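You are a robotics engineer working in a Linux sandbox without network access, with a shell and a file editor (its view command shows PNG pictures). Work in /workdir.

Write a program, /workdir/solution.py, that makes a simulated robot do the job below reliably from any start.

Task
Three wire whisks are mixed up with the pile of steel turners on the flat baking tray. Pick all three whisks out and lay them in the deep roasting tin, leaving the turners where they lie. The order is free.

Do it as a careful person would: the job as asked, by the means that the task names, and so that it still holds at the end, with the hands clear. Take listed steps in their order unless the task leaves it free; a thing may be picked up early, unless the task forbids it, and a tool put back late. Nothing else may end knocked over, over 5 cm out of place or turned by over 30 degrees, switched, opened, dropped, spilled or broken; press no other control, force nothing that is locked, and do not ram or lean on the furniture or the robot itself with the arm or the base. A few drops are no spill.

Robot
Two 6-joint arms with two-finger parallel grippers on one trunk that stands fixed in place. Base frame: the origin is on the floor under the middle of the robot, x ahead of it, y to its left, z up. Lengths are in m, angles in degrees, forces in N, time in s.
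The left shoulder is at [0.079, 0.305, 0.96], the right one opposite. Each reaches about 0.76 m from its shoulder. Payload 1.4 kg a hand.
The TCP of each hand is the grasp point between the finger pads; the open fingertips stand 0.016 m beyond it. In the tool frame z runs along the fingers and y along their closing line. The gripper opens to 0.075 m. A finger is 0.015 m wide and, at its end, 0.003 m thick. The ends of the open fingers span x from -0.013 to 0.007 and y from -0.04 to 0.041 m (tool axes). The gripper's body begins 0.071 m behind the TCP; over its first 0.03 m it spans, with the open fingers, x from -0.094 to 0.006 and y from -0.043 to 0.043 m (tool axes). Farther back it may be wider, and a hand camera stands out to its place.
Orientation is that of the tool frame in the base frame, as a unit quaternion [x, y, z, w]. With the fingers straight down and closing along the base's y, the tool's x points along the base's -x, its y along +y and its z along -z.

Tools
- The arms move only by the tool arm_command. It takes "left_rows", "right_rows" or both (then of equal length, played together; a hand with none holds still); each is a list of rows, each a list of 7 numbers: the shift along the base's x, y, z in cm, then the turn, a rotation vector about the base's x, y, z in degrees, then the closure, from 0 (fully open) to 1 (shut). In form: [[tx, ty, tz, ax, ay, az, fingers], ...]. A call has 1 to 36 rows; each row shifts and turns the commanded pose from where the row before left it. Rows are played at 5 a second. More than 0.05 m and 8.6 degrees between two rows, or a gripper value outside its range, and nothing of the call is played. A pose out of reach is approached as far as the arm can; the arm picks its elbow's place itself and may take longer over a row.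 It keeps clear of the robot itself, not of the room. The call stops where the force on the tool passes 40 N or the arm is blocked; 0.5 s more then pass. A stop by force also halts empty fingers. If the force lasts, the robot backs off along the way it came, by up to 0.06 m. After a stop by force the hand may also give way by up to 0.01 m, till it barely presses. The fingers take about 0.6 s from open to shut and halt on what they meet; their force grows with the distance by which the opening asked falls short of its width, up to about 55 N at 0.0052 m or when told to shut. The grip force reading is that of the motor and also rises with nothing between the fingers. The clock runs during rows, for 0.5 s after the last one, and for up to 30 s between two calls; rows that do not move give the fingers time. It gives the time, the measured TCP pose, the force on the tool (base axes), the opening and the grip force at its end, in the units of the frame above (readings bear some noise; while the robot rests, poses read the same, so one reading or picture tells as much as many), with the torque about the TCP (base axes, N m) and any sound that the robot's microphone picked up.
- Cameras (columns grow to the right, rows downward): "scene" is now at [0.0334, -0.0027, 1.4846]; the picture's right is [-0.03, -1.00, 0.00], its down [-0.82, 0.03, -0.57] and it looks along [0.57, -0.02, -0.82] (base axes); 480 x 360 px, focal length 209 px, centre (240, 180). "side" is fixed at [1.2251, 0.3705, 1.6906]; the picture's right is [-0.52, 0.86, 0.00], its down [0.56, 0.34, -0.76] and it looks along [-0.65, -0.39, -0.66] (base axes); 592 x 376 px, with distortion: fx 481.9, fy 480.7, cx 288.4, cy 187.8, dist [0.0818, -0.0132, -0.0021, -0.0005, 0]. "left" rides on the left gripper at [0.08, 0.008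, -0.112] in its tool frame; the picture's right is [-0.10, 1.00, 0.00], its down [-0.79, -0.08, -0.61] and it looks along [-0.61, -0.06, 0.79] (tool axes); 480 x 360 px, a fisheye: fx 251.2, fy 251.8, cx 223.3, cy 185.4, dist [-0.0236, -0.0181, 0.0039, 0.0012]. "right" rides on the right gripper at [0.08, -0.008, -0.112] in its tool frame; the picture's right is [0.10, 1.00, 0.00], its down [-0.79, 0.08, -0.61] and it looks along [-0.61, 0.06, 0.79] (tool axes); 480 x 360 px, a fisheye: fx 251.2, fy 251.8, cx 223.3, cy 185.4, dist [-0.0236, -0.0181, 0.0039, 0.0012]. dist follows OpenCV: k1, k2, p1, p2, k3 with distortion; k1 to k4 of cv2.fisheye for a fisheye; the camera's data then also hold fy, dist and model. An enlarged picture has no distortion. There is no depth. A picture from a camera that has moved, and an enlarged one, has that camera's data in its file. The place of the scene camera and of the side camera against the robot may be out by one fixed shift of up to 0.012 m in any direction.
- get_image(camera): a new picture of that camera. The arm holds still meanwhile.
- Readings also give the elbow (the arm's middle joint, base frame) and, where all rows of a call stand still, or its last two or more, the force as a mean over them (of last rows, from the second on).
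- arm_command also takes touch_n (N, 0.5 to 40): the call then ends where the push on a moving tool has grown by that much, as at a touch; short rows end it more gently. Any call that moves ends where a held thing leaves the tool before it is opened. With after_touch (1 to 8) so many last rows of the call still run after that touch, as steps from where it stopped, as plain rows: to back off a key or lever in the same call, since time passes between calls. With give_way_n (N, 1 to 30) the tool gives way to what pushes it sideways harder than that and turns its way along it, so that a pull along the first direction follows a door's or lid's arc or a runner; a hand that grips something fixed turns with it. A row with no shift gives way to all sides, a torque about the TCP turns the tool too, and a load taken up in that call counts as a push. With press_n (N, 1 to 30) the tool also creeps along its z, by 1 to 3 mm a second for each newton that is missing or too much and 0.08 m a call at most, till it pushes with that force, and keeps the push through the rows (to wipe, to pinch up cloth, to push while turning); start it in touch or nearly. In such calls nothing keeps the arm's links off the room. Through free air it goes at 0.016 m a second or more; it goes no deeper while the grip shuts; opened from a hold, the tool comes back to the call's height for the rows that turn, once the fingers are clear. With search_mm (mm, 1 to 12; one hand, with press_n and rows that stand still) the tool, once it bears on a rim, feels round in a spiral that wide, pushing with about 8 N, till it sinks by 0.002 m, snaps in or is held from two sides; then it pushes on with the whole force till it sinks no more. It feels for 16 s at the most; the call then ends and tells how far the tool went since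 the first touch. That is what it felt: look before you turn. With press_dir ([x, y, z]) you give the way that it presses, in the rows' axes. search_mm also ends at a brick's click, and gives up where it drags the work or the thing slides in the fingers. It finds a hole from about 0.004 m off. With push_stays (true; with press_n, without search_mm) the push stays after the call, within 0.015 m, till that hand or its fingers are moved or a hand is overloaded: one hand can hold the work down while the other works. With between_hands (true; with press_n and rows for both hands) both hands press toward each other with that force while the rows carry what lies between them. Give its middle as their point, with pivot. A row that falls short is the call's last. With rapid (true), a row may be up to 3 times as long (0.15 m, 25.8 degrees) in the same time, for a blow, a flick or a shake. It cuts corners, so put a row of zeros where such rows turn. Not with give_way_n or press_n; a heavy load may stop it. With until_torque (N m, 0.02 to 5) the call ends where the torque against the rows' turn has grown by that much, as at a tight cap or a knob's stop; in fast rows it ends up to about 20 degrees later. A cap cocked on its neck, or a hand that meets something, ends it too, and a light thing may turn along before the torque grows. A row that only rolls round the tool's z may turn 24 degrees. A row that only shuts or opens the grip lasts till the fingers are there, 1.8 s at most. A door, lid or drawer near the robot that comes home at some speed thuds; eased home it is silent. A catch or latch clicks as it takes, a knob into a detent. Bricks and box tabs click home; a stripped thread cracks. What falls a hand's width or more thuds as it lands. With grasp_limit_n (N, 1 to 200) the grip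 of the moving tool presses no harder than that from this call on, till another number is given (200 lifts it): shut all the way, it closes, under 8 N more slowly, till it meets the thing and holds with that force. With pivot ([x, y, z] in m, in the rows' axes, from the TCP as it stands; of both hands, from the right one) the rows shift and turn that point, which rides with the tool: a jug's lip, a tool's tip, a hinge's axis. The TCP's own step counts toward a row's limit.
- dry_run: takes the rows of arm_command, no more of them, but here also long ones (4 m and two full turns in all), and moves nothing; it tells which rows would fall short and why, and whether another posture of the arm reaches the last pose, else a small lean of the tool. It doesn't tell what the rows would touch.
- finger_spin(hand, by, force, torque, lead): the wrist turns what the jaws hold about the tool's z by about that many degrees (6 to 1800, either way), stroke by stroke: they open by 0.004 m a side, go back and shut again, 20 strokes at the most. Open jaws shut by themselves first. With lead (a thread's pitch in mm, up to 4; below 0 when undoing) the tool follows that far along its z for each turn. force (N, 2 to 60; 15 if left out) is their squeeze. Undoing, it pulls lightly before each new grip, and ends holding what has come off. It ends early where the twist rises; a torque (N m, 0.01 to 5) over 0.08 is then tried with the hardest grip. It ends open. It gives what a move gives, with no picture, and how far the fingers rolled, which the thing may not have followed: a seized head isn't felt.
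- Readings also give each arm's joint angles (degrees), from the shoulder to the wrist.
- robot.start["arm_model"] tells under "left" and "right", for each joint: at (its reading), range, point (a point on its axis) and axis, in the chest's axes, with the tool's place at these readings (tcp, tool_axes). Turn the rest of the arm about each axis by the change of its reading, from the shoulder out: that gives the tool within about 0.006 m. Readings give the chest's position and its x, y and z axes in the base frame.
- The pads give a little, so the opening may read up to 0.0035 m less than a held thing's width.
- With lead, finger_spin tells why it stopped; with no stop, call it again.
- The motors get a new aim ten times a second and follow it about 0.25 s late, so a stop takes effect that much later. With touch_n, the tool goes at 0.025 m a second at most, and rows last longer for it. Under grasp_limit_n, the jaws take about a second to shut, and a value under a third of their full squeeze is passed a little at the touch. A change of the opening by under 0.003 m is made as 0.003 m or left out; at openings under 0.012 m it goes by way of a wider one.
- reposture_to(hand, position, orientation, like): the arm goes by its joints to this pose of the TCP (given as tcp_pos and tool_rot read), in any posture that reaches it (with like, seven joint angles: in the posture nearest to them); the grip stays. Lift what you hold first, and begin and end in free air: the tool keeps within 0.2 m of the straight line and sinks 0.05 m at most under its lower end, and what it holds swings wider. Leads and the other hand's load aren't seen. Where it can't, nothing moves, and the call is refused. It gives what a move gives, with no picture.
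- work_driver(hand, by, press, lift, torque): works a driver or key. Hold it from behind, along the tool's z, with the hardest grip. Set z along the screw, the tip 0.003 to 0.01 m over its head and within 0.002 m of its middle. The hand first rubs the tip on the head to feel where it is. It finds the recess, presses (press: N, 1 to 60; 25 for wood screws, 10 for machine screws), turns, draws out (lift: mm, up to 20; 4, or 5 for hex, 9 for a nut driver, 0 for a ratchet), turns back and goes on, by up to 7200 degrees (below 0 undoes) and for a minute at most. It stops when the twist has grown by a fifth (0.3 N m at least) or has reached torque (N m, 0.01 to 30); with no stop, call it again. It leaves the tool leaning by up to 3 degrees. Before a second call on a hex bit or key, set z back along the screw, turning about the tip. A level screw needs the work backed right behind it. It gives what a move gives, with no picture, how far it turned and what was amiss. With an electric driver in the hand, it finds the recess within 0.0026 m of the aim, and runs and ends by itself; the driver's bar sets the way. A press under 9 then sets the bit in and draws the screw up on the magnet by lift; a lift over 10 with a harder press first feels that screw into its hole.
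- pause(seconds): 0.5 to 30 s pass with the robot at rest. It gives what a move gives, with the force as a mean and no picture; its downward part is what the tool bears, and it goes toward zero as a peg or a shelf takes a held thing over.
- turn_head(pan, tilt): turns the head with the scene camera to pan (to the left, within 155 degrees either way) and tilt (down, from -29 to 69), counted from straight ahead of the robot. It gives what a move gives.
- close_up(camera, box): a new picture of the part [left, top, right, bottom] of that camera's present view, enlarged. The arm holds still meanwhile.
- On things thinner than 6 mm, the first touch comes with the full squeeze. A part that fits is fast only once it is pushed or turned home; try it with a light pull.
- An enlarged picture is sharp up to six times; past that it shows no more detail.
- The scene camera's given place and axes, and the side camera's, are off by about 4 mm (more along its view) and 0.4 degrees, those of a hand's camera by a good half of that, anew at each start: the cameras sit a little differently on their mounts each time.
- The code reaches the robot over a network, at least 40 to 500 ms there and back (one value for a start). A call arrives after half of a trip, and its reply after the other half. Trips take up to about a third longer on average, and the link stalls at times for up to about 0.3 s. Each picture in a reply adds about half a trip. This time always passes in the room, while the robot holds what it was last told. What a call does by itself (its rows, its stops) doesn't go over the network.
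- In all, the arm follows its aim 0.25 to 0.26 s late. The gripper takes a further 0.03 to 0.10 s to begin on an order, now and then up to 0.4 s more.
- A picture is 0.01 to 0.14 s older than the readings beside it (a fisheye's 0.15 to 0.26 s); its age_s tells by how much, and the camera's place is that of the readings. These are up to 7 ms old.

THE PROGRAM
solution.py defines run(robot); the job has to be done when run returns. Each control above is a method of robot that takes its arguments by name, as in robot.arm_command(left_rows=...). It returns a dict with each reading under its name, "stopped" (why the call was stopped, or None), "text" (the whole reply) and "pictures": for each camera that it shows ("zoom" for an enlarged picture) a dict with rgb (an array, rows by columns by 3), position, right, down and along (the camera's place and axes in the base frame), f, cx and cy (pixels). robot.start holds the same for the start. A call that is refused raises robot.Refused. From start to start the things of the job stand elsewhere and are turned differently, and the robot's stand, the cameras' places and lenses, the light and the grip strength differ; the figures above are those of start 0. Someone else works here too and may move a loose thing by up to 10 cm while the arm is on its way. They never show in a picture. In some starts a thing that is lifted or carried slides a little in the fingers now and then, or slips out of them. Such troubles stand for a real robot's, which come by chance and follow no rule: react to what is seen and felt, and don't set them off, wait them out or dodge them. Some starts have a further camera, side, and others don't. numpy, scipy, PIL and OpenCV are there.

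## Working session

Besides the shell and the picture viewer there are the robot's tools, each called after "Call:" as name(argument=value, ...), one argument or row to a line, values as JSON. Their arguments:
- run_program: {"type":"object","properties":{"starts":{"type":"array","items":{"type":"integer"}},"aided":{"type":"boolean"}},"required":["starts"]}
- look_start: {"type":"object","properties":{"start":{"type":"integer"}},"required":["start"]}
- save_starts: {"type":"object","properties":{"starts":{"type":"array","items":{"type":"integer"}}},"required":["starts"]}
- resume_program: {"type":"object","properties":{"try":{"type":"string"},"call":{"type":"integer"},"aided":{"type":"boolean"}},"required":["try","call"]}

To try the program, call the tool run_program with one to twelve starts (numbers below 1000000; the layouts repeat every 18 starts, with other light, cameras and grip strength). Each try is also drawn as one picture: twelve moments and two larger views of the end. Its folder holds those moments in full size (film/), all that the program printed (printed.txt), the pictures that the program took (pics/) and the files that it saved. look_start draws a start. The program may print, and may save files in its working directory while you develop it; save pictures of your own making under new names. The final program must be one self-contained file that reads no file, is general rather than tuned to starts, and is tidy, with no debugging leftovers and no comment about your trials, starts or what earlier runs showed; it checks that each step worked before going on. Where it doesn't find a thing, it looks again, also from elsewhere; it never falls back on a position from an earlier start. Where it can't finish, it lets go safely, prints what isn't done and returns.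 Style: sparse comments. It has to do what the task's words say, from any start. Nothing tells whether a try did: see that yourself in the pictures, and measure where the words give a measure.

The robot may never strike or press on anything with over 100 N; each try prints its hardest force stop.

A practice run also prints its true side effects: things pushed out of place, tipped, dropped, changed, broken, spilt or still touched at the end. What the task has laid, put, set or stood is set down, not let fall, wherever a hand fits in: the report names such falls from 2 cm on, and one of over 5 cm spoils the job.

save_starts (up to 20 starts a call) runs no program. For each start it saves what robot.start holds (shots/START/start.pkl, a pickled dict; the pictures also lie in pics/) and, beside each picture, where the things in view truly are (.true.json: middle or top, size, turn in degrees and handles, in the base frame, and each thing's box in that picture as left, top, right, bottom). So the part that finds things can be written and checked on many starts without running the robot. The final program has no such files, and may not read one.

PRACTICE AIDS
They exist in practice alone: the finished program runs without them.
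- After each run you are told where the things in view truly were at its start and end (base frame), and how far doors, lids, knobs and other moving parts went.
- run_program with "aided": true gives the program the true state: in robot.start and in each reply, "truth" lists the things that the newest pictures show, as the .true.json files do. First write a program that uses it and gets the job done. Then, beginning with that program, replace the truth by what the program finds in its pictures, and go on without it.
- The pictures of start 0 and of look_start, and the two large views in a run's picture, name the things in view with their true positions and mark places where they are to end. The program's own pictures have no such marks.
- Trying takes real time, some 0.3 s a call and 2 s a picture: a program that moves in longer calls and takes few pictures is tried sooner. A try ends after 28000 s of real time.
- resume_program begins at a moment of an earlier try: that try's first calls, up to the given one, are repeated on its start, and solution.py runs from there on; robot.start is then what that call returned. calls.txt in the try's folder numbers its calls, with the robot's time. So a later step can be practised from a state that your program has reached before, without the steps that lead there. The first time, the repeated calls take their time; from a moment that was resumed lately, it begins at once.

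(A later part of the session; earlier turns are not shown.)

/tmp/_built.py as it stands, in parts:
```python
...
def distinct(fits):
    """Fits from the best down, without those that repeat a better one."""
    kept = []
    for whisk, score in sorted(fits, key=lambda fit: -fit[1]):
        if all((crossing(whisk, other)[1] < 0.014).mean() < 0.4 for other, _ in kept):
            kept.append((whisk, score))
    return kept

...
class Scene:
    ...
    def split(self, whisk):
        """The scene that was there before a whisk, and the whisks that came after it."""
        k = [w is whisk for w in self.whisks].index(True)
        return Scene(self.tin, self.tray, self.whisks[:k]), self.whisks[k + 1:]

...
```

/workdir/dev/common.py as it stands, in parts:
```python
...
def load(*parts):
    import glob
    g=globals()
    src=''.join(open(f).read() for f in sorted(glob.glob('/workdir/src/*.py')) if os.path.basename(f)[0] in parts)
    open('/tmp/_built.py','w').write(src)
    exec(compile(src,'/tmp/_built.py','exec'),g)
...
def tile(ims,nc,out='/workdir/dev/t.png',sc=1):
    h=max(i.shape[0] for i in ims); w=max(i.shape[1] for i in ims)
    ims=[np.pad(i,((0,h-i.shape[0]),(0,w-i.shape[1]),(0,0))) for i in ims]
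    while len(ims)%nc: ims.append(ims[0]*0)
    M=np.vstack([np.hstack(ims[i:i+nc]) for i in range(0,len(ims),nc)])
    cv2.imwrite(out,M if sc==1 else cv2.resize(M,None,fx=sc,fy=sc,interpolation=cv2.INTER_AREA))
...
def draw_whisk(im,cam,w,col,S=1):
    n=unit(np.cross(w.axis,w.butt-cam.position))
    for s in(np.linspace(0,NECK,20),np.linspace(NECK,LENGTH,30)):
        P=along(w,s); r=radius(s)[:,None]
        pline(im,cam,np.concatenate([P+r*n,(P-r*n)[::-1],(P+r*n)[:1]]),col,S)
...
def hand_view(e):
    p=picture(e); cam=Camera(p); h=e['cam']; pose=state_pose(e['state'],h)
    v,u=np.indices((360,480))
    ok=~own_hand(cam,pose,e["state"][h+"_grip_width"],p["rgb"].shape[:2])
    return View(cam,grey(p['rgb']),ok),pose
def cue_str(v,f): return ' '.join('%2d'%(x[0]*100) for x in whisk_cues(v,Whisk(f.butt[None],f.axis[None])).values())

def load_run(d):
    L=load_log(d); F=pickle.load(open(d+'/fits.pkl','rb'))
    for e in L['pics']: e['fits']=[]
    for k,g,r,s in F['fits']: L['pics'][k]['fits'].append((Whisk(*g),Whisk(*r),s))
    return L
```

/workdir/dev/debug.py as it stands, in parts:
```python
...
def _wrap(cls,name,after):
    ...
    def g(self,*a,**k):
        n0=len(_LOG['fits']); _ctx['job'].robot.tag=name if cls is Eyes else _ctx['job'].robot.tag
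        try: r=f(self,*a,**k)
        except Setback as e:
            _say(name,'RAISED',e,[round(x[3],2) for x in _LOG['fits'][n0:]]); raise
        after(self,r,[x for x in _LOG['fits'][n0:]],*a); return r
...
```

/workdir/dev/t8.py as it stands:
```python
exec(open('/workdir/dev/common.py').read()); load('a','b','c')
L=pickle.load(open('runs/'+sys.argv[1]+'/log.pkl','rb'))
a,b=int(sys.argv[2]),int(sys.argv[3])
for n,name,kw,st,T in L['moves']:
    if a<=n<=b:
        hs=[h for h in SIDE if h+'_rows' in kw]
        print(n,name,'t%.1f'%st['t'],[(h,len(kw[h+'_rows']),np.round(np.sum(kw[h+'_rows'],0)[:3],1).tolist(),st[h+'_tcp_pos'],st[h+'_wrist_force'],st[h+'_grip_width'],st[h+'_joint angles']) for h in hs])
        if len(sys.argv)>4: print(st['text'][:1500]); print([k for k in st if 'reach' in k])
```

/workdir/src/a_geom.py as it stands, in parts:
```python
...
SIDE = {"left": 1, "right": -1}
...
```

Call:
run_program(
  starts=[19,32,25,31,33,34,35,21,40,41,45,47],
  aided=true,
)

```text
start 19: the program ran to its end; ended at 288 s after 172 calls; force stops 0; side effects: none; picture: runs/012_start19/film.png
truly, at the start (base frame, m): whisk middle [0.641, 0.101, 0.895], turned -87.0 degrees; sheet top [0.542, -0.331, 0.864], turned -45.0 degrees; whisk middle [0.549, 0.093, 0.9], turned -90.0 degrees; whisk middle [0.444, 0.102, 0.896], turned -86.0 degrees; roasting tin middle [0.542, -0.331, 0.885], turned -45.0 degrees; turner middle [0.555, 0.192, 0.87], turned 0.0 degrees; turner middle [0.555, 0.102, 0.87], turned -180.0 degrees; baking tray middle [0.565, 0.103, 0.87], turned 0.0 degrees; turner middle [0.555, 0.012, 0.87], turned 0.0 degrees
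truly, at the end (base frame, m): whisk middle [0.585, -0.241, 0.888], turned 132.0 degrees; sheet top [0.542, -0.331, 0.864], turned -45.0 degrees; whisk middle [0.547, -0.345, 0.888], turned -59.0 degrees; whisk middle [0.452, -0.377, 0.888], turned 135.0 degrees
Setback: the first hand leaves no room on the handle.
Done: all three whisks lie in the tin.

start 32: the program ran to its end; ended at 241 s after 142 calls; force stops 0; side effects: none; picture: runs/012_start32/film.png
truly, at the start (base frame, m): whisk middle [0.591, 0.307, 0.895], turned -87.0 degrees; sheet top [0.545, -0.151, 0.864], turned -101.0 degrees; whisk middle [0.499, 0.299, 0.9], turned -90.0 degrees; whisk middle [0.394, 0.308, 0.896], turned -85.0 degrees; roasting tin middle [0.545, -0.151, 0.885], turned -101.0 degrees; turner middle [0.505, 0.308, 0.87], turned -180.0 degrees; baking tray middle [0.515, 0.309, 0.87], turned 0.0 degrees; turner middle [0.505, 0.398, 0.87], turned 0.0 degrees; turner middle [0.505, 0.218, 0.87], turned 0.0 degrees
truly, at the end (base frame, m): whisk middle [0.632, -0.131, 0.882], turned 73.0 degrees; sheet top [0.545, -0.151, 0.864], turned -101.0 degrees; whisk middle [0.535, -0.161, 0.882], turned 78.0 degrees; whisk middle [0.475, -0.096, 0.892], turned -101.0 degrees
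Done: all three whisks lie in the tin.

start 25: the program ran to its end; ended at 334 s after 165 calls; force stops 0; side effects: none; picture: runs/012_start25/film.png
truly, at the start (base frame, m): whisk middle [0.591, 0.485, 0.895], turned -87.0 degrees; sheet top [0.676, 0.116, 0.864], turned 13.0 degrees; whisk middle [0.498, 0.474, 0.9], turned -90.0 degrees; whisk middle [0.393, 0.486, 0.896], turned -85.0 degrees; turner middle [0.505, 0.486, 0.87], turned -180.0 degrees; turner middle [0.505, 0.576, 0.87], turned 0.0 degrees; baking tray middle [0.515, 0.487, 0.87], turned 0.0 degrees; turner middle [0.505, 0.396, 0.87], turned 0.0 degrees
truly, at the end (base frame, m): whisk middle [0.663, 0.014, 0.882], turned 8.0 degrees; sheet top [0.676, 0.116, 0.864], turned 13.0 degrees; whisk middle [0.631, 0.167, 0.888], turned 2.0 degrees; whisk middle [0.644, 0.099, 0.888], turned 5.0 degrees
Setback: stopped in row 7 (left hand): the held thing left the tool; the commanded pose is now the measured one.
Done: all three whisks lie in the tin.

start 31: the program ran to its end; ended at 271 s after 142 calls; force stops 0; side effects: none; picture: runs/012_start31/film.png
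truly, at the start (base frame, m): whisk middle [0.59, 0.091, 0.895], turned -87.0 degrees; sheet top [0.551, -0.237, 0.864], turned -180.0 degrees; whisk middle [0.5, 0.083, 0.9], turned -90.0 degrees; whisk middle [0.394, 0.092, 0.896], turned -86.0 degrees; roasting tin middle [0.551, -0.237, 0.885], turned -180.0 degrees; turner middle [0.505, 0.182, 0.87], turned 0.0 degrees; turner middle [0.505, 0.092, 0.87], turned -180.0 degrees; baking tray middle [0.515, 0.093, 0.87], turned 0.0 degrees; turner middle [0.505, 0.002, 0.87], turned 0.0 degrees
truly, at the end (base frame, m): whisk middle [0.526, -0.161, 0.888], turned -6.0 degrees; sheet top [0.551, -0.237, 0.864], turned -180.0 degrees; whisk middle [0.59, -0.263, 0.882], turned -7.0 degrees; whisk middle [0.534, -0.347, 0.888], turned -9.0 degrees
Done: all three whisks lie in the tin.

start 33: the program ran to its end; ended at 311 s after 181 calls; force stops 0; side effects: none; picture: runs/012_start33/film.png
truly, at the start (base frame, m): whisk middle [0.641, 0.17, 0.895], turned -87.0 degrees; sheet top [0.557, -0.267, 0.864], turned -74.0 degrees; whisk middle [0.548, 0.162, 0.9], turned -90.0 degrees; whisk middle [0.443, 0.171, 0.896], turned -85.0 degrees; roasting tin middle [0.557, -0.267, 0.885], turned -74.0 degrees; turner middle [0.555, 0.171, 0.87], turned -180.0 degrees; turner middle [0.555, 0.261, 0.87], turned 0.0 degrees; baking tray middle [0.565, 0.172, 0.87], turned 0.0 degrees; turner middle [0.555, 0.081, 0.87], turned 0.0 degrees
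truly, at the end (base frame, m): whisk middle [0.67, -0.262, 0.882], turned -71.0 degrees; sheet top [0.557, -0.267, 0.864], turned -74.0 degrees; whisk middle [0.581, -0.31, 0.888], turned -79.0 degrees; whisk middle [0.48, -0.33, 0.888], turned -82.0 degrees
Setback: the tin does not stay in its place.
Done: all three whisks lie in the tin.

start 34: the program ran to its end; ended at 257 s after 141 calls; force stops 0; side effects: none; picture: runs/012_start34/film.png
truly, at the start (base frame, m): whisk middle [0.591, 0.107, 0.895], turned -87.0 degrees; sheet top [0.559, -0.219, 0.864], turned 1.0 degrees; whisk middle [0.499, 0.099, 0.9], turned -90.0 degrees; whisk middle [0.394, 0.108, 0.896], turned -86.0 degrees; roasting tin middle [0.559, -0.219, 0.885], turned 1.0 degrees; turner middle [0.505, 0.198, 0.87], turned 0.0 degrees; turner middle [0.505, 0.108, 0.87], turned -180.0 degrees; baking tray middle [0.515, 0.109, 0.87], turned 0.0 degrees; turner middle [0.505, 0.018, 0.87], turned 0.0 degrees
truly, at the end (base frame, m): whisk middle [0.525, -0.126, 0.888], turned -1.0 degrees; sheet top [0.559, -0.219, 0.864], turned 1.0 degrees; whisk middle [0.597, -0.29, 0.882], turned -1.0 degrees; whisk middle [0.584, -0.197, 0.882], turned 0.0 degrees
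Done: all three whisks lie in the tin.

start 35: the program ran to its end; ended at 205 s after 125 calls; force stops 0; side effects: none; picture: runs/012_start35/film.png
truly, at the start (base frame, m): whisk middle [0.591, 0.158, 0.895], turned -87.0 degrees; sheet top [0.5, -0.233, 0.864], turned 2.0 degrees; whisk middle [0.499, 0.15, 0.9], turned -90.0 degrees; whisk middle [0.394, 0.159, 0.896], turned -85.0 degrees; roasting tin middle [0.5, -0.233, 0.885], turned 2.0 degrees; turner middle [0.505, 0.249, 0.87], turned 0.0 degrees; turner middle [0.505, 0.159, 0.87], turned -180.0 degrees; baking tray middle [0.515, 0.16, 0.87], turned 0.0 degrees; turner middle [0.505, 0.069, 0.87], turned 0.0 degrees
truly, at the end (base frame, m): whisk middle [0.475, -0.117, 0.888], turned 4.0 degrees; sheet top [0.5, -0.233, 0.864], turned 2.0 degrees; whisk middle [0.507, -0.299, 0.882], turned 1.0 degrees; whisk middle [0.504, -0.218, 0.892], turned 177.0 degrees
Done: all three whisks lie in the tin.

start 21: the program ran to its end; ended at 279 s after 141 calls; force stops 0; side effects: none; picture: runs/012_start21/film.png
truly, at the start (base frame, m): whisk middle [0.64, 0.098, 0.895], turned -87.0 degrees; sheet top [0.539, -0.267, 0.864], turned -168.0 degrees; whisk middle [0.55, 0.09, 0.9], turned -90.0 degrees; whisk middle [0.444, 0.099, 0.896], turned -86.0 degrees; roasting tin middle [0.539, -0.267, 0.885], turned -168.0 degrees; turner middle [0.555, 0.189, 0.87], turned 0.0 degrees; turner middle [0.555, 0.099, 0.87], turned -180.0 degrees; baking tray middle [0.565, 0.1, 0.87], turned 0.0 degrees; turner middle [0.555, 0.009, 0.87], turned 0.0 degrees
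truly, at the end (base frame, m): whisk middle [0.592, -0.27, 0.882], turned 4.0 degrees; sheet top [0.539, -0.267, 0.864], turned -168.0 degrees; whisk middle [0.499, -0.189, 0.888], turned 5.0 degrees; whisk middle [0.53, -0.359, 0.892], turned -167.0 degrees
Setback: stopped in row 6 (left hand): the held thing left the tool; the commanded pose is now the measured one.
Done: all three whisks lie in the tin.

start 40: the program ran to its end; ended at 273 s after 141 calls; force stops 0; side effects: none; picture: runs/012_start40/film.png
truly, at the start (base frame, m): whisk middle [0.591, 0.225, 0.895], turned -87.0 degrees; sheet top [0.691, -0.137, 0.864], turned -7.0 degrees; whisk middle [0.499, 0.218, 0.9], turned -90.0 degrees; whisk middle [0.393, 0.226, 0.896], turned -85.0 degrees; turner middle [0.505, 0.226, 0.87], turned -180.0 degrees; turner middle [0.505, 0.316, 0.87], turned 0.0 degrees; baking tray middle [0.515, 0.227, 0.87], turned 0.0 degrees; roasting tin middle [0.691, -0.137, 0.885], turned -7.0 degrees; turner middle [0.505, 0.136, 0.87], turned 0.0 degrees
truly, at the end (base frame, m): whisk middle [0.722, -0.164, 0.882], turned -14.0 degrees; sheet top [0.691, -0.137, 0.864], turned -7.0 degrees; whisk middle [0.667, -0.099, 0.878], turned 2.0 degrees; whisk middle [0.644, -0.228, 0.888], turned -15.0 degrees
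Done: all three whisks lie in the tin.

start 41: the program ran to its end; ended at 374 s after 188 calls; force stops 0; side effects: none; picture: runs/012_start41/film.png
truly, at the start (base frame, m): whisk middle [0.591, 0.305, 0.895], turned -87.0 degrees; sheet top [0.553, -0.125, 0.864], turned 166.0 degrees; whisk middle [0.499, 0.297, 0.9], turned -90.0 degrees; whisk middle [0.394, 0.306, 0.896], turned -86.0 degrees; turner middle [0.505, 0.306, 0.87], turned -180.0 degrees; baking tray middle [0.515, 0.307, 0.87], turned 0.0 degrees; turner middle [0.505, 0.396, 0.87], turned 0.0 degrees; turner middle [0.505, 0.216, 0.87], turned 0.0 degrees; roasting tin middle [0.553, -0.125, 0.885], turned 166.0 degrees
truly, at the end (base frame, m): whisk middle [0.549, -0.04, 0.888], turned -3.0 degrees; sheet top [0.553, -0.125, 0.864], turned 166.0 degrees; whisk middle [0.568, -0.225, 0.888], turned -19.0 degrees; whisk middle [0.592, -0.106, 0.882], turned -12.0 degrees
Setback: the first hand leaves no room on the handle.
Setback: stopped in row 7 (left hand): the held thing left the tool; the commanded pose is now the measured one.
Done: all three whisks lie in the tin.

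start 45: the program ran to its end; ended at 379 s after 206 calls; force stops 1, the hardest at 40 N; side effects: none; picture: runs/012_start45/film.png
truly, at the start (base frame, m): whisk middle [0.641, 0.293, 0.895], turned -87.0 degrees; sheet top [0.689, -0.145, 0.864], turned -34.0 degrees; whisk middle [0.55, 0.285, 0.9], turned -90.0 degrees; whisk middle [0.444, 0.294, 0.896], turned -85.0 degrees; turner middle [0.555, 0.294, 0.87], turned -180.0 degrees; baking tray middle [0.565, 0.295, 0.87], turned 0.0 degrees; turner middle [0.555, 0.384, 0.87], turned 0.0 degrees; turner middle [0.555, 0.204, 0.87], turned 0.0 degrees; roasting tin middle [0.689, -0.145, 0.885], turned -34.0 degrees
truly, at the end (base frame, m): whisk middle [0.717, -0.066, 0.888], turned -33.0 degrees; sheet top [0.689, -0.145, 0.864], turned -34.0 degrees; whisk middle [0.678, -0.142, 0.888], turned -39.0 degrees; whisk middle [0.612, -0.209, 0.888], turned -39.0 degrees
Setback: stopped in row 3 (left hand): the force on the tool passed its limit at 40 N (the readings are from after the stop); the commanded pose is now the measured one.
Setback: the first hand leaves no room on the handle.
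Done: all three whisks lie in the tin.

start 47: the program ran to its end; ended at 248 s after 120 calls; force stops 0; side effects: none; picture: runs/012_start47/film.png
truly, at the start (base frame, m): whisk middle [0.601, 0.119, 0.895], turned -87.0 degrees; sheet top [0.554, -0.29, 0.864], turned -86.0 degrees; whisk middle [0.509, 0.112, 0.9], turned -90.0 degrees; whisk middle [0.403, 0.12, 0.896], turned -86.0 degrees; turner middle [0.515, 0.12, 0.87], turned -180.0 degrees; turner middle [0.515, 0.21, 0.87], turned 0.0 degrees; roasting tin middle [0.554, -0.29, 0.885], turned -86.0 degrees; baking tray middle [0.525, 0.121, 0.87], turned 0.0 degrees; turner middle [0.515, 0.03, 0.87], turned 0.0 degrees
truly, at the end (base frame, m): whisk middle [0.662, -0.32, 0.882], turned -84.0 degrees; sheet top [0.554, -0.29, 0.864], turned -86.0 degrees; whisk middle [0.558, -0.298, 0.892], turned -88.0 degrees; whisk middle [0.454, -0.273, 0.888], turned 92.0 degrees
Done: all three whisks lie in the tin.
```

```bash
cd /workdir; sed -i 's/\[round(x\[3\],2) for/[round(float(x[3]),2) for/' dev/debug.py; cat runs/012_start45/events.txt | cut -c1-230; echo; grep -E " tin |RAISED|FAILED" runs/012_start33/events.txt | cut -c1-200
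```

```text
t6 c14 survey tin [ 0.69  -0.149  2.542] tray [ 0.564  0.295 -0.001] (0.636 0.289 0.895 y-85 t5) (0.440 0.290 0.895 y-85 t5) (0.548 0.270 0.895 y-91 t4) [2.43, 2.31, 2.08, 1.47, 1.26] TRUE (0.641 0.293 0.895 y-87) (0.547 0.271 0.9
t6 c14 choose ('left', 0.1, '(0.440 0.290 0.895 y-85 t5)', 's0.093', 'ax', [-1.0, 0.0, 0.0], 'roll5')
t24 c17 lying left (0.449 0.297 0.899 y-87 t3) d16 [2.05, 1.87, 1.56, 1.35] TRUE (0.443 0.294 0.896 y-86)
t28 c20 centre (0.447 0.297 0.899 y-87 t3) d3 [2.13]
t31 c21 reach left [2. 0. 0.] lag [3. 1. 6.] F [1.3, 0.1, 2.2]
t32 c22 grip left 0 0.0198 F [-2.2, 1.2, 1.1]
t42 c24 routed left w 0.0198 believed (0.521 0.026 0.981 y16 t-2)
t49 c27 offered (0.523 0.026 0.979 y19 t-4) exp (0.521 0.026 0.981 y16 t-2) s0.090 [1.52] TRUE (0.532 0.029 0.965 y16)
t52 c28 reach right [-2. -2.  0.] lag [-2. -5.  1.] F [-7.2, -3.2, -3.1]
t52 c30 offered (0.520 0.020 0.979 y19 t-4) exp (0.523 0.026 0.979 y19 t-4) s0.095 [1.53] TRUE (0.532 0.029 0.965 y16)
t56 c32 reach right [ 1.  0. -3.] lag [ 1. -1.  5.] F [6.6, 2.4, 4.1]
t58 c33 grip right 0 0.0199 F [-4.7, -2.5, 0.0]
t59 c34 grip left 0.042 0.0418 F [-2.5, 0.3, -1.1]
t68 c36 handed over cost2.4 taken s0.039 [-0.94  0.    0.34] roll30
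t72 c37 routed right w 0.0199 believed (0.604 -0.199 0.997 y-34 t3)
t72 c42 tin same
t78 c44 reach right [-1.  1. -0.] lag [ -9.   3. -11.] F [5.3, 2.5, 0.8]
t80 c45 grip right 0.042 0.0418 F [5.2, 2.0, 0.3]
t80 c45 set down right cost0.4 (0.609 -0.203 0.888 y-34 t5)
t88 c59 survey tin [ 0.69  -0.147  2.543] tray [ 0.565  0.295 -0.001] (0.637 0.288 0.895 y-85 t5) (0.547 0.270 0.895 y-91 t4) (0.608 -0.217 0.887 y-36 t5) [2.42, 2.34, 2.07, 1.46, 1.26] TRUE (0.641 0.293 0.895 y-87) (0.547 0.271 0
t88 c59 choose ('left', 0.3, '(0.547 0.270 0.895 y-91 t4)', 's0.093', 'ax', [-1.0, 0.0, 0.0], 'roll15')
t109 c62 lying left (0.555 0.270 0.895 y-92 t5) d10 [2.02, 1.91, 1.58, 1.35] TRUE (0.547 0.271 0.900 y-90)
t114 c65 centre (0.549 0.270 0.895 y-91 t5) d8 [2.01]
t116 c66 reach left [2. 1. 0.] lag [2. 2. 7.] F [-6.3, 0.9, 0.1]
t118 c67 grip left 0 0.0186 F [3.1, -0.5, 4.0]
t128 c69 routed left w 0.0186 believed (0.521 0.026 0.982 y16 t-2)
t135 c72 offered (0.521 0.037 0.984 y16 t-4) exp (0.521 0.026 0.982 y16 t-2) s0.090 [1.48] TRUE (0.528 0.040 0.969 y12)
t139 c73 reach right [1. 2. 1.] lag [-0. -2.  2.] F [-6.0, -2.6, -3.5]
t139 c75 offered (0.516 0.032 0.983 y16 t-6) exp (0.521 0.037 0.984 y16 t-4) s0.096 [1.39] TRUE (0.528 0.040 0.969 y12)
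t143 c77 reach right [ 0.  1. -2.] lag [1. 0. 5.] F [0.9, 0.1, 2.3]
t144 c78 grip right 0 0.0211 F [1.4, 0.9, 2.1]
t146 c79 grip left 0.042 0.0415 F [-3.0, 0.8, -0.1]
t155 c81 handed over cost3.5 taken s0.039 [-0.94  0.    0.34] roll30
t159 c82 routed right w 0.0199 believed (0.615 -0.130 1.002 y-34 t3)
t159 c87 tin same
t164 c89 reach right [-3.  0. -1.] lag [-10.  -0.  -3.] F [-10.1, -3.8, -2.6]
t166 c90 grip right 0.042 0.0418 F [-5.2, -2.2, -0.4]
t166 c90 set down right cost1.8 (0.674 -0.136 0.888 y-34 t5)
t175 c104 survey tin [ 0.689 -0.149  2.542] tray [ 0.564  0.295 -0.001] (0.635 0.290 0.895 y-86 t5) (0.609 -0.218 0.887 y-36 t5) (0.675 -0.150 0.887 y-36 t5) [2.41, 2.34, 2.1, 1.46, 1.26] TRUE (0.641 0.293 0.895 y-87) (0.678 -0.14
t175 c104 choose ('left', 0.6, '(0.635 0.290 0.895 y-86 t5)', 's0.093', 'ax', [-1.0, 0.0, 0.0], 'roll20')
t197 c107 lying left (0.651 0.293 0.896 y-87 t5) d18 [1.9, 1.56, 1.3, 1.21] TRUE (0.641 0.293 0.895 y-87)
t201 c110 centre (0.667 0.294 0.896 y-87 t5) d17 [1.47]
t203 c111 reach RAISED stopped in row 3 (left hand): the force on the tool passed its limit at 40 N (the readings are from after the stop); the commanded pose is now the measured one []
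t203 c111 FAILED transfer stopped in row 3 (left hand): the force on the tool passed its limit at 40 N (the readings are from after the stop); the commanded pose is now the measured one
t210 c112 recovered
t210 c124 survey tin [ 0.69  -0.147  2.543] tray [ 0.564  0.295 -0.001] (0.631 0.289 0.895 y-82 t5) (0.609 -0.218 0.888 y-36 t5) (0.675 -0.150 0.887 y-36 t5) [2.41, 2.33, 2.23, 1.45, 1.24] TRUE (0.635 0.293 0.896 y-84) (0.678 -0.1
t210 c124 choose ('left', 3.3, '(0.631 0.289 0.895 y-82 t5)', 's0.060', 'ax', [-1.0, 0.0, 0.0], 'roll20')
t229 c127 lying left (0.644 0.292 0.896 y-85 t5) d19 [1.94, 1.62, 1.25] TRUE (0.635 0.293 0.896 y-84)
t234 c130 centre (0.641 0.292 0.896 y-84 t5) d4 [1.84]
t237 c132 reach left [ 1.  1. 13.] lag [ 2.  3. 31.] F [-8.0, 0.5, 1.5]
t239 c133 grip left 0 0.0184 F [-9.4, -0.4, 0.2]
t249 c135 routed left w 0.0184 believed (0.527 0.005 0.992 y1 t-1)
t256 c138 offered (0.507 -0.004 0.991 y1 t-3) exp (0.527 0.005 0.992 y1 t-1) s0.080 [1.44] TRUE (0.532 0.012 0.974 y-2)
t256 c138 hand_over RAISED the first hand leaves no room on the handle [np.float64(1.44), np.float64(1.38), np.float64(1.38)]
t256 c138 FAILED transfer None
t273 c141 routed left w 0.0184 believed (0.431 0.295 1.022 y-90 t5)
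t277 c143 reach left [-0. -0. -0.] lag [-0. -1. 15.] F [-0.2, -1.7, 2.3]
t279 c145 grip left 0.042 0.0424 F [-2.0, -1.3, -1.7]
t279 c145 set down left cost0.5 (0.434 0.296 0.896 y-90 t5)
t289 c147 recovered
t289 c159 survey tin [ 0.69  -0.147  2.541] tray [ 0.565  0.295 -0.001] (0.608 -0.217 0.888 y-36 t5) (0.676 -0.151 0.887 y-36 t5) (0.418 0.278 0.895 y-90 t5) [2.41, 2.33, 2.2, 1.45, 1.28] TRUE (0.421 0.282 0.895 y-90) (0.678 -0.14
t289 c159 choose ('left', 0.0, '(0.418 0.278 0.895 y-90 t5)', 's0.093', 'ax', [-1.0, 0.0, 0.0], 'roll5')
t309 c162 lying left (0.428 0.281 0.896 y-92 t5) d14 [1.93, 1.41, 1.39, 1.22] TRUE (0.421 0.282 0.895 y-90)
t313 c165 centre (0.426 0.281 0.896 y-91 t5) d4 [2.04]
t315 c166 reach left [ 0. -0. -0.] lag [-0.  0. 18.] F [-1.8, 1.4, 1.7]
t317 c167 grip left 0 0.0196 F [-2.3, 0.2, 1.1]
t327 c169 routed left w 0.0196 believed (0.520 0.025 0.994 y16 t-1)
t334 c172 offered (0.516 0.027 0.993 y17 t-4) exp (0.520 0.025 0.994 y16 t-1) s0.096 [1.5] TRUE (0.527 0.031 0.980 y13)
t336 c173 reach right [-1.  0.  0.] lag [-1. -6. -1.] F [-4.4, -2.6, -4.0]
t336 c175 offered (0.512 0.022 0.993 y17 t-5) exp (0.516 0.027 0.993 y17 t-4) s0.102 [1.55] TRUE (0.527 0.031 0.980 y13)
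t341 c178 reach right [-0.  0. -6.] lag [ 1. -2. -9.] F [1.9, -0.3, -1.0]
t343 c179 grip right 0 0.0201 F [2.9, 1.0, 0.2]
t344 c180 grip left 0.042 0.0415 F [-2.5, 1.4, -0.5]
t353 c182 handed over cost5.7 taken s0.039 [-0.94  0.    0.34] roll30
t357 c183 routed right w 0.0201 believed (0.635 -0.081 1.003 y-28 t3)
t357 c188 tin same
t363 c190 reach right [1. 1. 1.] lag [-9. -1. -6.] F [-9.5, -5.9, -0.6]
t364 c191 grip right 0.042 0.0421 F [0.0, 0.5, -0.7]
t364 c191 set down right cost3.7 (0.702 -0.065 0.888 y-28 t5)
t375 c206 survey tin [ 0.689 -0.149  2.54 ] tray [ 0.565  0.295 -0.001] (0.609 -0.218 0.888 y-36 t5) (0.675 -0.149 0.887 y-36 t5) (0.716 -0.075 0.887 y-30 t5) [2.45, 2.41, 2.33, 1.45, 1.29] TRUE (0.717 -0.066 0.888 y-33) (0.678 -0
t375 c206 choose None

t6 c14 survey tin [ 0.562 -0.267  1.837] tray [0.569 0.176 0.002] (0.450 0.175 0.895 y-86 t5) (0.649 0.175 0.895 y-87 t5) (0.560 0.158 0.895 y-90 t5) [2.27, 2.19, 2.18, 1.51, 1.44] TRUE (0.641 0.170 0
t77 c43 tin same
t92 c60 survey tin [ 0.562 -0.267  1.838] tray [0.57  0.177 0.001] (0.649 0.175 0.895 y-88 t5) (0.558 0.153 0.895 y-92 t4) (0.484 -0.331 0.887 y-79 t5) [2.52, 2.33, 2.21, 1.5, 1.45] TRUE (0.641 0.170 
t161 c89 tin [ 0.49  -0.194  1.579]
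t174 c98 tin [ 0.562 -0.267  1.838]
t187 c107 tin [ 0.487 -0.198  1.568]
t200 c116 tin [ 0.56  -0.265  1.84 ]
t200 c116 FAILED transfer None
t225 c135 survey tin [ 0.562 -0.268  1.836] tray [0.57  0.177 0.001] (0.649 0.175 0.895 y-88 t5) (0.484 -0.332 0.887 y-79 t4) (0.588 -0.316 0.887 y-77 t5) [2.52, 2.49, 2.19, 1.51, 1.41] TRUE (0.641 0.
t291 c164 tin same
t308 c181 survey tin [ 0.562 -0.268  1.837] tray [0.574 0.179 0.001] (0.484 -0.331 0.887 y-79 t5) (0.587 -0.314 0.887 y-77 t5) (0.677 -0.267 0.887 y-69 t5) [2.55, 2.51, 2.08, 1.5, 1.31] TRUE (0.670 -0
```

```bash
cd /workdir && for s in 19 41; do echo "== $s"; grep -B8 -A1 "no room" runs/012_start$s/events.txt | cut -c1-200; done; for s in 25 21 41; do echo "== $s"; grep -B5 -A4 "held thing" runs/012_start$s/events.txt | cut -c1-330; done; cat runs/012_start*/events.txt | grep " lying " | sed 's/.*) d/d/; s/TRUE.*//' | tr '\n' ' '; echo; cat runs/012_start*/events.txt | grep " centre " | sed 's/.*) d/d/; s/TRUE.*//' | tr '\n' ' '; echo;  cat runs/012_start*/events.txt | grep " offered " | sed 's/.*) s0/s0/; s/TRUE.*//' | tr '\n' ' '
```

```text
== 19
t151 c99 choose ('left', 1.2, '(0.642 0.102 0.895 y-87 t5)', 's0.092', 'ax', [-0.98, 0.0, 0.17], 'roll25')
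t170 c102 lying left (0.629 0.126 0.898 y-85 t3) d31 [1.53, 1.32, 1.18, 1.12] TRUE (0.641 0.101 0.895 y-87)
t173 c105 lying left (0.629 0.128 0.898 y-85 t3) d2 [1.51, 1.33, 1.27, 1.12] TRUE (0.641 0.101 0.895 y-87)
t178 c108 centre (0.634 0.128 0.898 y-84 t3) d4 [1.41]
t180 c109 reach left [2. 1. 2.] lag [-0.  2.  8.] F [5.7, -0.9, 1.8]
t182 c110 grip left 0 0.018 F [-3.1, 1.3, 0.0]
t192 c112 routed left w 0.018 believed (0.525 0.025 0.971 y16 t-2)
t199 c115 offered (0.624 -0.030 0.937 y5 t-6) exp (0.525 0.025 0.971 y16 t-2) s-0.002 [1.23, 0.58] TRUE (0.526 -0.056 0.949 y-44)
t199 c115 hand_over RAISED the first hand leaves no room on the handle [np.float64(0.58), np.float64(1.2), np.float64(1.23)]
t199 c115 FAILED transfer None
== 41
t96 c56 survey tin [ 0.56  -0.125  2.896] tray [0.525 0.31  0.008] (0.591 0.302 0.895 y-86 t5) (0.501 0.282 0.895 y-91 t5) (0.599 -0.110 0.887 y-8 t5) [2.33, 2.15, 1.92, 1.42, 1.26] TRUE (0.591 0.305 
t96 c56 choose ('left', 0.2, '(0.501 0.282 0.895 y-91 t5)', 's0.093', 'ax', [-1.0, 0.0, 0.0], 'roll10')
t120 c59 lying left (0.492 0.283 0.895 y-97 t5) d7 [1.98, 1.9, 1.49, 0.9] TRUE (0.496 0.283 0.900 y-90)
t125 c62 centre (0.496 0.282 0.895 y-96 t5) d4 [2.01]
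t128 c63 reach left [ 1. -1. -1.] lag [2. 0. 5.] F [-3.9, 1.1, 1.9]
t130 c64 grip left 0 0.019 F [1.4, 1.7, 1.9]
t140 c66 routed left w 0.0171 believed (0.523 0.024 0.981 y16 t-1)
t147 c69 offered (0.553 -0.043 0.954 y-7 t-10) exp (0.523 0.024 0.981 y16 t-1) s0.055 [1.23, 1.23, 1.22] TRUE (0.525 -0.005 0.965 y-13)
t147 c69 hand_over RAISED the first hand leaves no room on the handle [np.float64(1.23), np.float64(1.23), np.float64(1.22)]
t147 c69 FAILED transfer None
== 25
t99 c55 choose ('left', 1.8, '(0.493 0.463 0.896 y-92 t5)', 's0.092', 'ax', [-0.94, -0.0, -0.34], 'roll5')
t122 c58 lying left (0.496 0.462 0.896 y-89 t5) d4 [1.68, 1.5, 1.4, 1.33] TRUE (0.496 0.463 0.900 y-90)
t126 c61 centre (0.495 0.462 0.896 y-89 t5) d1 [1.52]
t130 c63 reach left [-1.  1. -2.] lag [1. 0. 5.] F [-0.5, -0.8, 0.8]
t132 c64 grip left 0 0.0196 F [-2.1, -0.9, 0.6]
t134 c65 FAILED transfer stopped in row 7 (left hand): the held thing left the tool; the commanded pose is now the measured one
t136 c66 grip left 0.042 0.0419 F [0.8, 0.3, -0.5]
t145 c68 recovered
t145 c78 survey tin [0.68  0.115 0.22 ] tray [0.518 0.491 0.   ] (0.389 0.479 0.895 y-86 t5) (0.657 0.006 0.887 y12 t5) (0.492 0.463 0.896 y-93 t5) [2.33, 2.22, 2.09, 1.46, 1.44] TRUE (0.663 0.014 0.882 y8) (0.495 0.463 0.900 y-91) (0.393 0.486 0.896 y-86)
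t145 c78 choose ('left', 2.2, '(0.389 0.479 0.895 y-86 t5)', 's0.092', 'ax', [-0.94, -0.0, -0.34], 'roll-5')
== 21
t6 c12 choose ('left', 1.2, '(0.641 0.097 0.895 y-86 t5)', 's0.092', 'ax', [-0.98, 0.0, 0.17], 'roll25')
t28 c15 lying left (0.640 0.098 0.896 y-88 t5) d2 [1.6, 1.4, 1.32, 0.76] TRUE (0.641 0.098 0.895 y-87)
t33 c18 centre (0.642 0.098 0.896 y-86 t5) d3 [1.48]
t36 c19 reach left [ 0. -1.  2.] lag [-1.  2.  6.] F [0.8, 0.5, 1.2]
t38 c20 grip left 0 0.0173 F [0.2, 0.0, 1.4]
t40 c21 FAILED transfer stopped in row 6 (left hand): the held thing left the tool; the commanded pose is now the measured one
t42 c22 grip left 0.042 0.0425 F [-2.4, 0.5, -1.7]
t51 c24 recovered
t51 c34 survey tin [ 0.545 -0.268  0.204] tray [0.568 0.102 0.001] (0.445 0.100 0.895 y-86 t5) (0.552 0.079 0.895 y-91 t5) (0.639 0.107 0.895 y-87 t5) [2.27, 2.24, 2.1, 1.3, 1.2] TRUE (0.633 0.106 0.901 y-84) (0.547 0.076 0.900 y-90) (0.444 0.099 0.896 y-86)
t51 c34 choose ('left', 0.6, '(0.552 0.079 0.895 y-91 t5)', 's0.093', 'ax', [-0.98, 0.0, 0.17], 'roll15')
== 41
t265 c132 choose ('left', 0.6, '(0.591 0.302 0.895 y-86 t5)', 's0.093', 'ax', [-1.0, 0.0, 0.0], 'roll15')
t286 c135 lying left (0.584 0.304 0.896 y-93 t5) d10 [1.93, 1.46, 1.29, 1.24] TRUE (0.591 0.305 0.895 y-87)
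t290 c138 centre (0.588 0.304 0.896 y-91 t5) d3 [1.94]
t293 c139 reach left [1. 0. 3.] lag [2. 2. 8.] F [0.0, 0.0, 1.3]
t295 c140 grip left 0 0.0175 F [-5.5, -0.3, 0.4]
t297 c141 FAILED transfer stopped in row 7 (left hand): the held thing left the tool; the commanded pose is now the measured one
t299 c142 grip left 0.042 0.0418 F [3.4, -0.7, 2.5]
t308 c144 recovered
t308 c154 survey tin [ 0.558 -0.122  2.9  ] tray [0.526 0.312 0.004] (0.601 -0.110 0.887 y-8 t5) (0.573 -0.228 0.887 y-16 t5) (0.586 0.304 0.895 y-86 t5) [2.41, 2.17, 1.97, 1.5, 1.26] TRUE (0.586 0.306 0.895 y-87) (0.568 -0.225 0.888 y-19) (0.592 -0.106 0.882 y-12)
t308 c154 choose ('left', 3.1, '(0.586 0.304 0.895 y-86 t5)', 's0.060', 'ax', [-1.0, 0.0, 0.0], 'roll15')
d14 [1.63, 1.36, 1.35, 0.97]  d14 [1.79, 1.77, 1.35, 1.17]  d31 [1.53, 1.32, 1.18, 1.12]  d2 [1.51, 1.33, 1.27, 1.12]  d14 [1.78, 1.31, 1.31, 1.21]  d2 [1.6, 1.4, 1.32, 0.76]  d5 [1.77, 1.59, 1.58, 1.54]  d12 [2.11, 1.54, 1.33]  d6 [1.77, 1.5, 1.01, 0.95]  d6 [1.67, 1.38, 1.33, 1.31]  d4 [1.68, 1.5, 1.4, 1.33]  d5 [1.71, 1.63, 1.33, 1.19]  d4 [1.86, 1.39, 1.34, 1.01]  d18 [1.64, 1.36, 1.28, 1.23]  d13 [1.83, 1.81, 1.39, 1.34]  d16 [1.92, 1.51, 1.32, 1.05]  d7 [1.83, 1.75, 1.44, 1.19]  d3 [1.78, 1.74, 1.56, 1.38]  d9 [1.7, 1.33, 1.27, 1.23]  d14 [1.88, 1.72, 1.49, 1.47]  d20 [1.87, 1.65, 1.48, 0.72]  d19 [1.59, 1.42, 1.16, 1.13]  d11 [1.7, 1.33, 1.31, 1.31]  d7 [1.89, 1.72, 1.33, 1.27]  d5 [1.79, 1.53, 1.44, 1.24]  d8 [1.83, 1.53, 1.22]  d11 [1.98, 1.45, 1.41]  d8 [1.9, 1.51, 1.33, 1.07]  d10 [2.05, 1.94, 1.49, 1.44]  d15 [2.07, 1.97, 1.53, 1.31]  d12 [1.98, 1.47, 1.27, 1.23]  d9 [2.0, 1.65, 1.49, 1.21]  d7 [1.98, 1.9, 1.49, 0.9]  d9 [1.99, 1.5, 1.32, 1.06]  d10 [1.93, 1.46, 1.29, 1.24]  d8 [1.89, 1.47, 1.27, 1.12]  d16 [2.05, 1.87, 1.56, 1.35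]  d10 [2.02, 1.91, 1.58, 1.35]  d18 [1.9, 1.56, 1.3, 1.21]  d19 [1.94, 1.62, 1.25]  d14 [1.93, 1.41, 1.39, 1.22]  d11 [1.76, 1.46, 1.35, 1.18]  d14 [2.08, 1.89, 1.16, 1.15]  d11 [1.77, 1.35, 1.33, 1.32]  
d8 [1.75] d3 [1.68] d4 [1.41] d5 [1.84] d3 [1.48] d1 [1.65] d3 [1.86] d3 [1.7] d1 [1.71] d1 [1.52] d1 [1.62] d1 [1.79] d1 [1.61] d1 [1.92] d3 [1.91] d2 [1.83] d2 [1.82] d2 [1.5] d2 [1.96] d4 [1.93] d3 [1.63] d2 [1.79] d1 [1.88] d2 [1.91] d4 [1.87] d3 [1.89] d3 [1.98] d2 [2.08] d3 [2.12] d1 [2.05] d4 [2.17] d4 [2.01] d4 [2.14] d3 [1.94] d4 [1.96] d3 [2.13] d8 [2.01] d17 [1.47] d4 [1.84] d4 [2.04] d8 [1.88] d6 [2.08] d2 [1.79] 
s0.106 [1.55]  s0.100 [1.63]  t199 c115 offered (0.624 -0.030 0.937 y5 t-6) exp (0.525 0.025 0.971 y16 t-2) s-0.002 [1.23, 0.58]  s0.072 [1.48]  s0.086 [1.62]  s0.087 [2.13]  s0.093 [2.07]  s0.092 [2.03]  s0.097 [2.11]  s0.094 [1.59]  s0.095 [1.37]  s0.086 [1.66]  s0.095 [1.72]  s0.094 [1.58]  s0.099 [1.66]  s0.094 [1.3]  s0.097 [1.26]  s0.086 [1.29]  s0.094 [1.43]  s0.089 [1.32]  s0.094 [1.58]  s0.088 [1.45]  s0.096 [1.58]  s0.095 [1.75]  s0.099 [1.88]  s0.096 [1.78]  s0.095 [1.75]  s0.101 [1.59]  s0.104 [1.78]  s0.099 [1.48]  s0.101 [1.56]  s0.106 [1.84]  s0.099 [1.81]  s0.099 [1.81]  s0.098 [1.88]  s0.107 [1.82]  s0.103 [1.92]  s0.098 [1.4]  s0.090 [1.52]  s0.055 [1.23, 1.23, 1.22]  s0.102 [1.43]  s0.093 [1.64]  s0.090 [1.52]  s0.095 [1.53]  s0.090 [1.48]  s0.096 [1.39]  s0.080 [1.44]  s0.096 [1.5]  s0.102 [1.55]  s0.102 [1.92]  s0.101 [1.94]  
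```

```bash
cd /workdir && cat > dev/t9.py <<'E'
exec(open('/workdir/dev/common.py').read()); load('a','b','c')
ims=[];Ls={}
for a in sys.argv[1:]:
    d,n=a.split(':'); L=Ls[d]=Ls.get(d) or load_run('runs/'+d)
    for i,e in enumerate(L['pics']):
        if e['n']==int(n) and e['cam'] in SIDE:
            v,pose=hand_view(e); im=(255*(cv2.imread(e['file'])/255)**.75).astype(np.uint8)
            if e['fits']:
                draw_whisk(im,v.camera,e['fits'][0][0],(0,0,255))
                draw_whisk(im,v.camera,e['fits'][0][1],(255,255,0))
                f,s=distinct([(r,s) for g,r,s in e['fits']])[0]; draw_whisk(im,v.camera,f,(0,255,0))
                print(n,'%.2f'%s,cue_str(v,f),'f',v.camera.focal[0])
            cv2.putText(im,a,(5,470),0,.5,(0,255,255),1); ims.append(im)
tile(ims,3)
E
python3 dev/t9.py 012_start45:107 012_start45:110 012_start45:138 012_start19:102 012_start19:115 012_start41:69
```

```text
107 1.90 84 66 21 68 33 64 19 12  0 57 17 f 357.1
110 1.47 69 59 23 58 17 43 21  4 10 45 18 f 322.6
138 1.44 47 48 21 65 33 59 21 18 10 30 11 f 421.1
102 1.53 75 39  8 47 28 45  8 26  0 56 41 f 383.5
115 1.23 60 39 14 50 15 45 14 40 13 30 20 f 509.6
69 1.23 48 53 21 50 15 45 15 40 42  8 20 f 505.8
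```

View /workdir/dev/t.png

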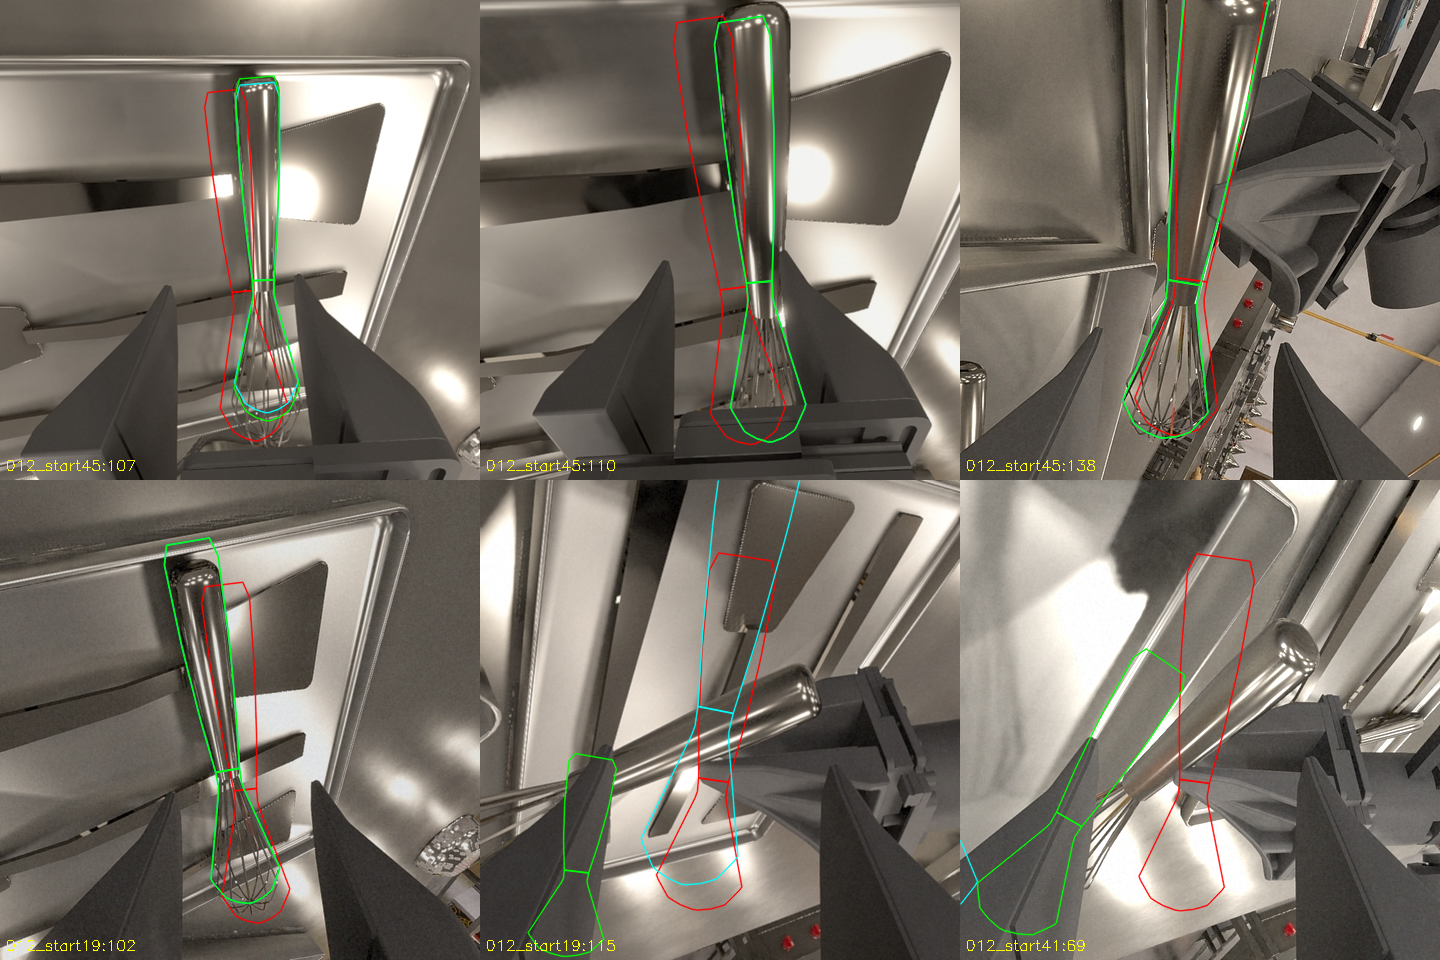

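```bash
cd /workdir && python3 dev/t8.py 012_start45 105 113;  python3 dev/t8.py 012_start45 125 136; python3 dev/t8.py 012_start45 111 111 x | head -20; python3 - <<'E'
import pickle,glob
for d in ['012_start45','012_start19','012_start41']:
    L=pickle.load(open('/workdir/runs/'+d+'/log.pkl','rb'))
    print([t for t in L['start_truth'] if t['name']=='whisk'][0])
E
```

```text
105 arm_command t196.8 [('left', 33, [48.1, -23.4, -11.0], [0.5927, 0.3739, 0.9911], [-6.0, -1.3, -1.3], 0.0496, [-4.6, 47.1, 0.0, 38.4, 74.0, 85.6, -88.3])]
108 arm_command t200.6 [('left', 5, [3.9, -2.2, -5.6], [0.6362, 0.351, 0.9428], [-13.7, 0.8, -3.0], 0.0496, [-2.0, 59.6, 0.0, 26.8, 71.8, 85.7, -88.0])]
111 arm_command t202.6 [('left', 5, [3.0, 0.1, -3.6], [0.633, 0.3522, 0.9], [12.2, 1.1, 0.2], 0.0496, [-2.0, 64.8, 0.0, 25.2, 72.7, 85.9, -88.1])]
112 arm_command t210.2 [('left', 34, [-51.9, 25.3, 19.5], [0.1148, 0.6059, 1.1071], [1.6, 3.0, 3.3], 0.0496, [-79.3, -3.7, 0.0, 80.7, 72.9, 91.0, -0.3])]
113 turn_head t211.3 []
125 arm_command t229.2 [('left', 32, [46.6, -20.5, -11.0], [0.578, 0.4007, 1.0003], [-7.1, -1.0, -1.8], 0.0496, [-7.6, 42.7, 0.0, 44.2, 71.9, 85.7, -87.7])]
128 arm_command t233.6 [('left', 6, [4.0, -1.8, -6.5], [0.6197, 0.3835, 0.9373], [4.9, 0.8, 1.6], 0.0496, [-5.4, 54.2, 0.0, 37.9, 67.5, 85.3, -88.6])]
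131 arm_command t236.1 [('left', 5, [1.1, -0.3, -4.5], [0.6318, 0.3814, 0.9059], [-2.4, 1.4, 3.3], 0.0496, [-5.0, 56.7, 0.0, 40.7, 61.7, 85.8, -87.8])]
132 arm_command t237.0 [('left', 1, [-0.1, -0.1, -0.0], [0.6316, 0.3814, 0.9056], [-8.0, 0.5, 1.5], 0.0496, [-4.9, 56.7, 0.0, 40.7, 61.7, 86.1, -87.3])]
133 arm_command t238.9 [('left', 3, [0.0, 0.0, 0.0], [0.631, 0.3812, 0.8999], [-9.4, -0.4, 0.2], 0.0184, [-4.8, 57.9, 0.0, 39.5, 62.5, 86.3, -87.3])]
134 arm_command t241.2 [('left', 8, [-3.4, 0.7, 11.2], [0.5926, 0.3852, 0.9973], [-13.8, -2.4, -6.2], 0.0184, [-5.6, 50.4, 0.0, 30.6, 78.8, 86.3, -87.9])]
135 arm_command t249.1 [('left', 32, [-15.9, -38.0, 0.5], [0.4376, 0.0075, 0.9965], [3.4, 0.5, -0.4], 0.0184, [18.2, 30.4, 0.0, 89.7, 21.7, 29.0, 43.6])]
136 arm_command t256.5 [('right', 33, [33.8, 53.7, -7.4], [0.4544, -0.0724, 1.0229], [-1.4, -0.2, 0.3], 0.0598, [9.9, 15.5, 0.0, 109.2, 0.0, 35.5, 54.2])]
111 arm_command t202.6 [('left', 5, [3.0, 0.1, -3.6], [0.633, 0.3522, 0.9], [12.2, 1.1, 0.2], 0.0496, [-2.0, 64.8, 0.0, 25.2, 72.7, 85.9, -88.1])]
t: 202.6
left_tcp_pos: [0.633, 0.3522, 0.9]
left_tool_rot: [0.678, 0.718, 0.081, 0.131]
left_wrist_force: [12.2, 1.1, 0.2]
left_wrist_torque: [-0.01, 0.05, 0.01]
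left_grip_width: 0.0496
left_grip_force: 0.1
left_joint angles: [-2.0, 64.8, 0.0, 25.2, 72.7, 85.9, -88.1]
left_elbow: [0.3189, 0.3091, 1.072]
left hand out of reach, approached as far as the arm can: row 2 (row 2: the arm can't take that pose from this posture; short by 0.008 m and 0.0 degrees)
right_tcp_pos: [0.114, -0.608, 1.0927]
right_tool_rot: [0.623, 0.738, -0.166, 0.198]
right_wrist_force: [0.2, 0.1, -0.2]
right_wrist_torque: [0.01, 0.03, -0.03]
right_grip_width: 0.0418
right_grip_force: 0.2
right_joint angles: [-80.0, -4.5, 0.0, 85.0, 69.5, 90.1, 0.3]
right_elbow: [0.0602, -0.2991, 1.223]
left joints allow a turn about the tool's z of: [20.0, 0.0]
{'name': 'whisk', 'centre': [0.641, 0.293, 0.895], 'size': [0.292, 0.064, 0.055], 'yaw': -87.0, 'tilt': 7, 'foot_top_z': [0.862, 0.928]}
{'name': 'whisk', 'centre': [0.641, 0.101, 0.895], 'size': [0.292, 0.064, 0.055], 'yaw': -87.0, 'tilt': 7, 'foot_top_z': [0.862, 0.928]}
{'name': 'whisk', 'centre': [0.591, 0.305, 0.895], 'size': [0.292, 0.064, 0.055], 'yaw': -87.0, 'tilt': 7, 'foot_top_z': [0.862, 0.928]}
```

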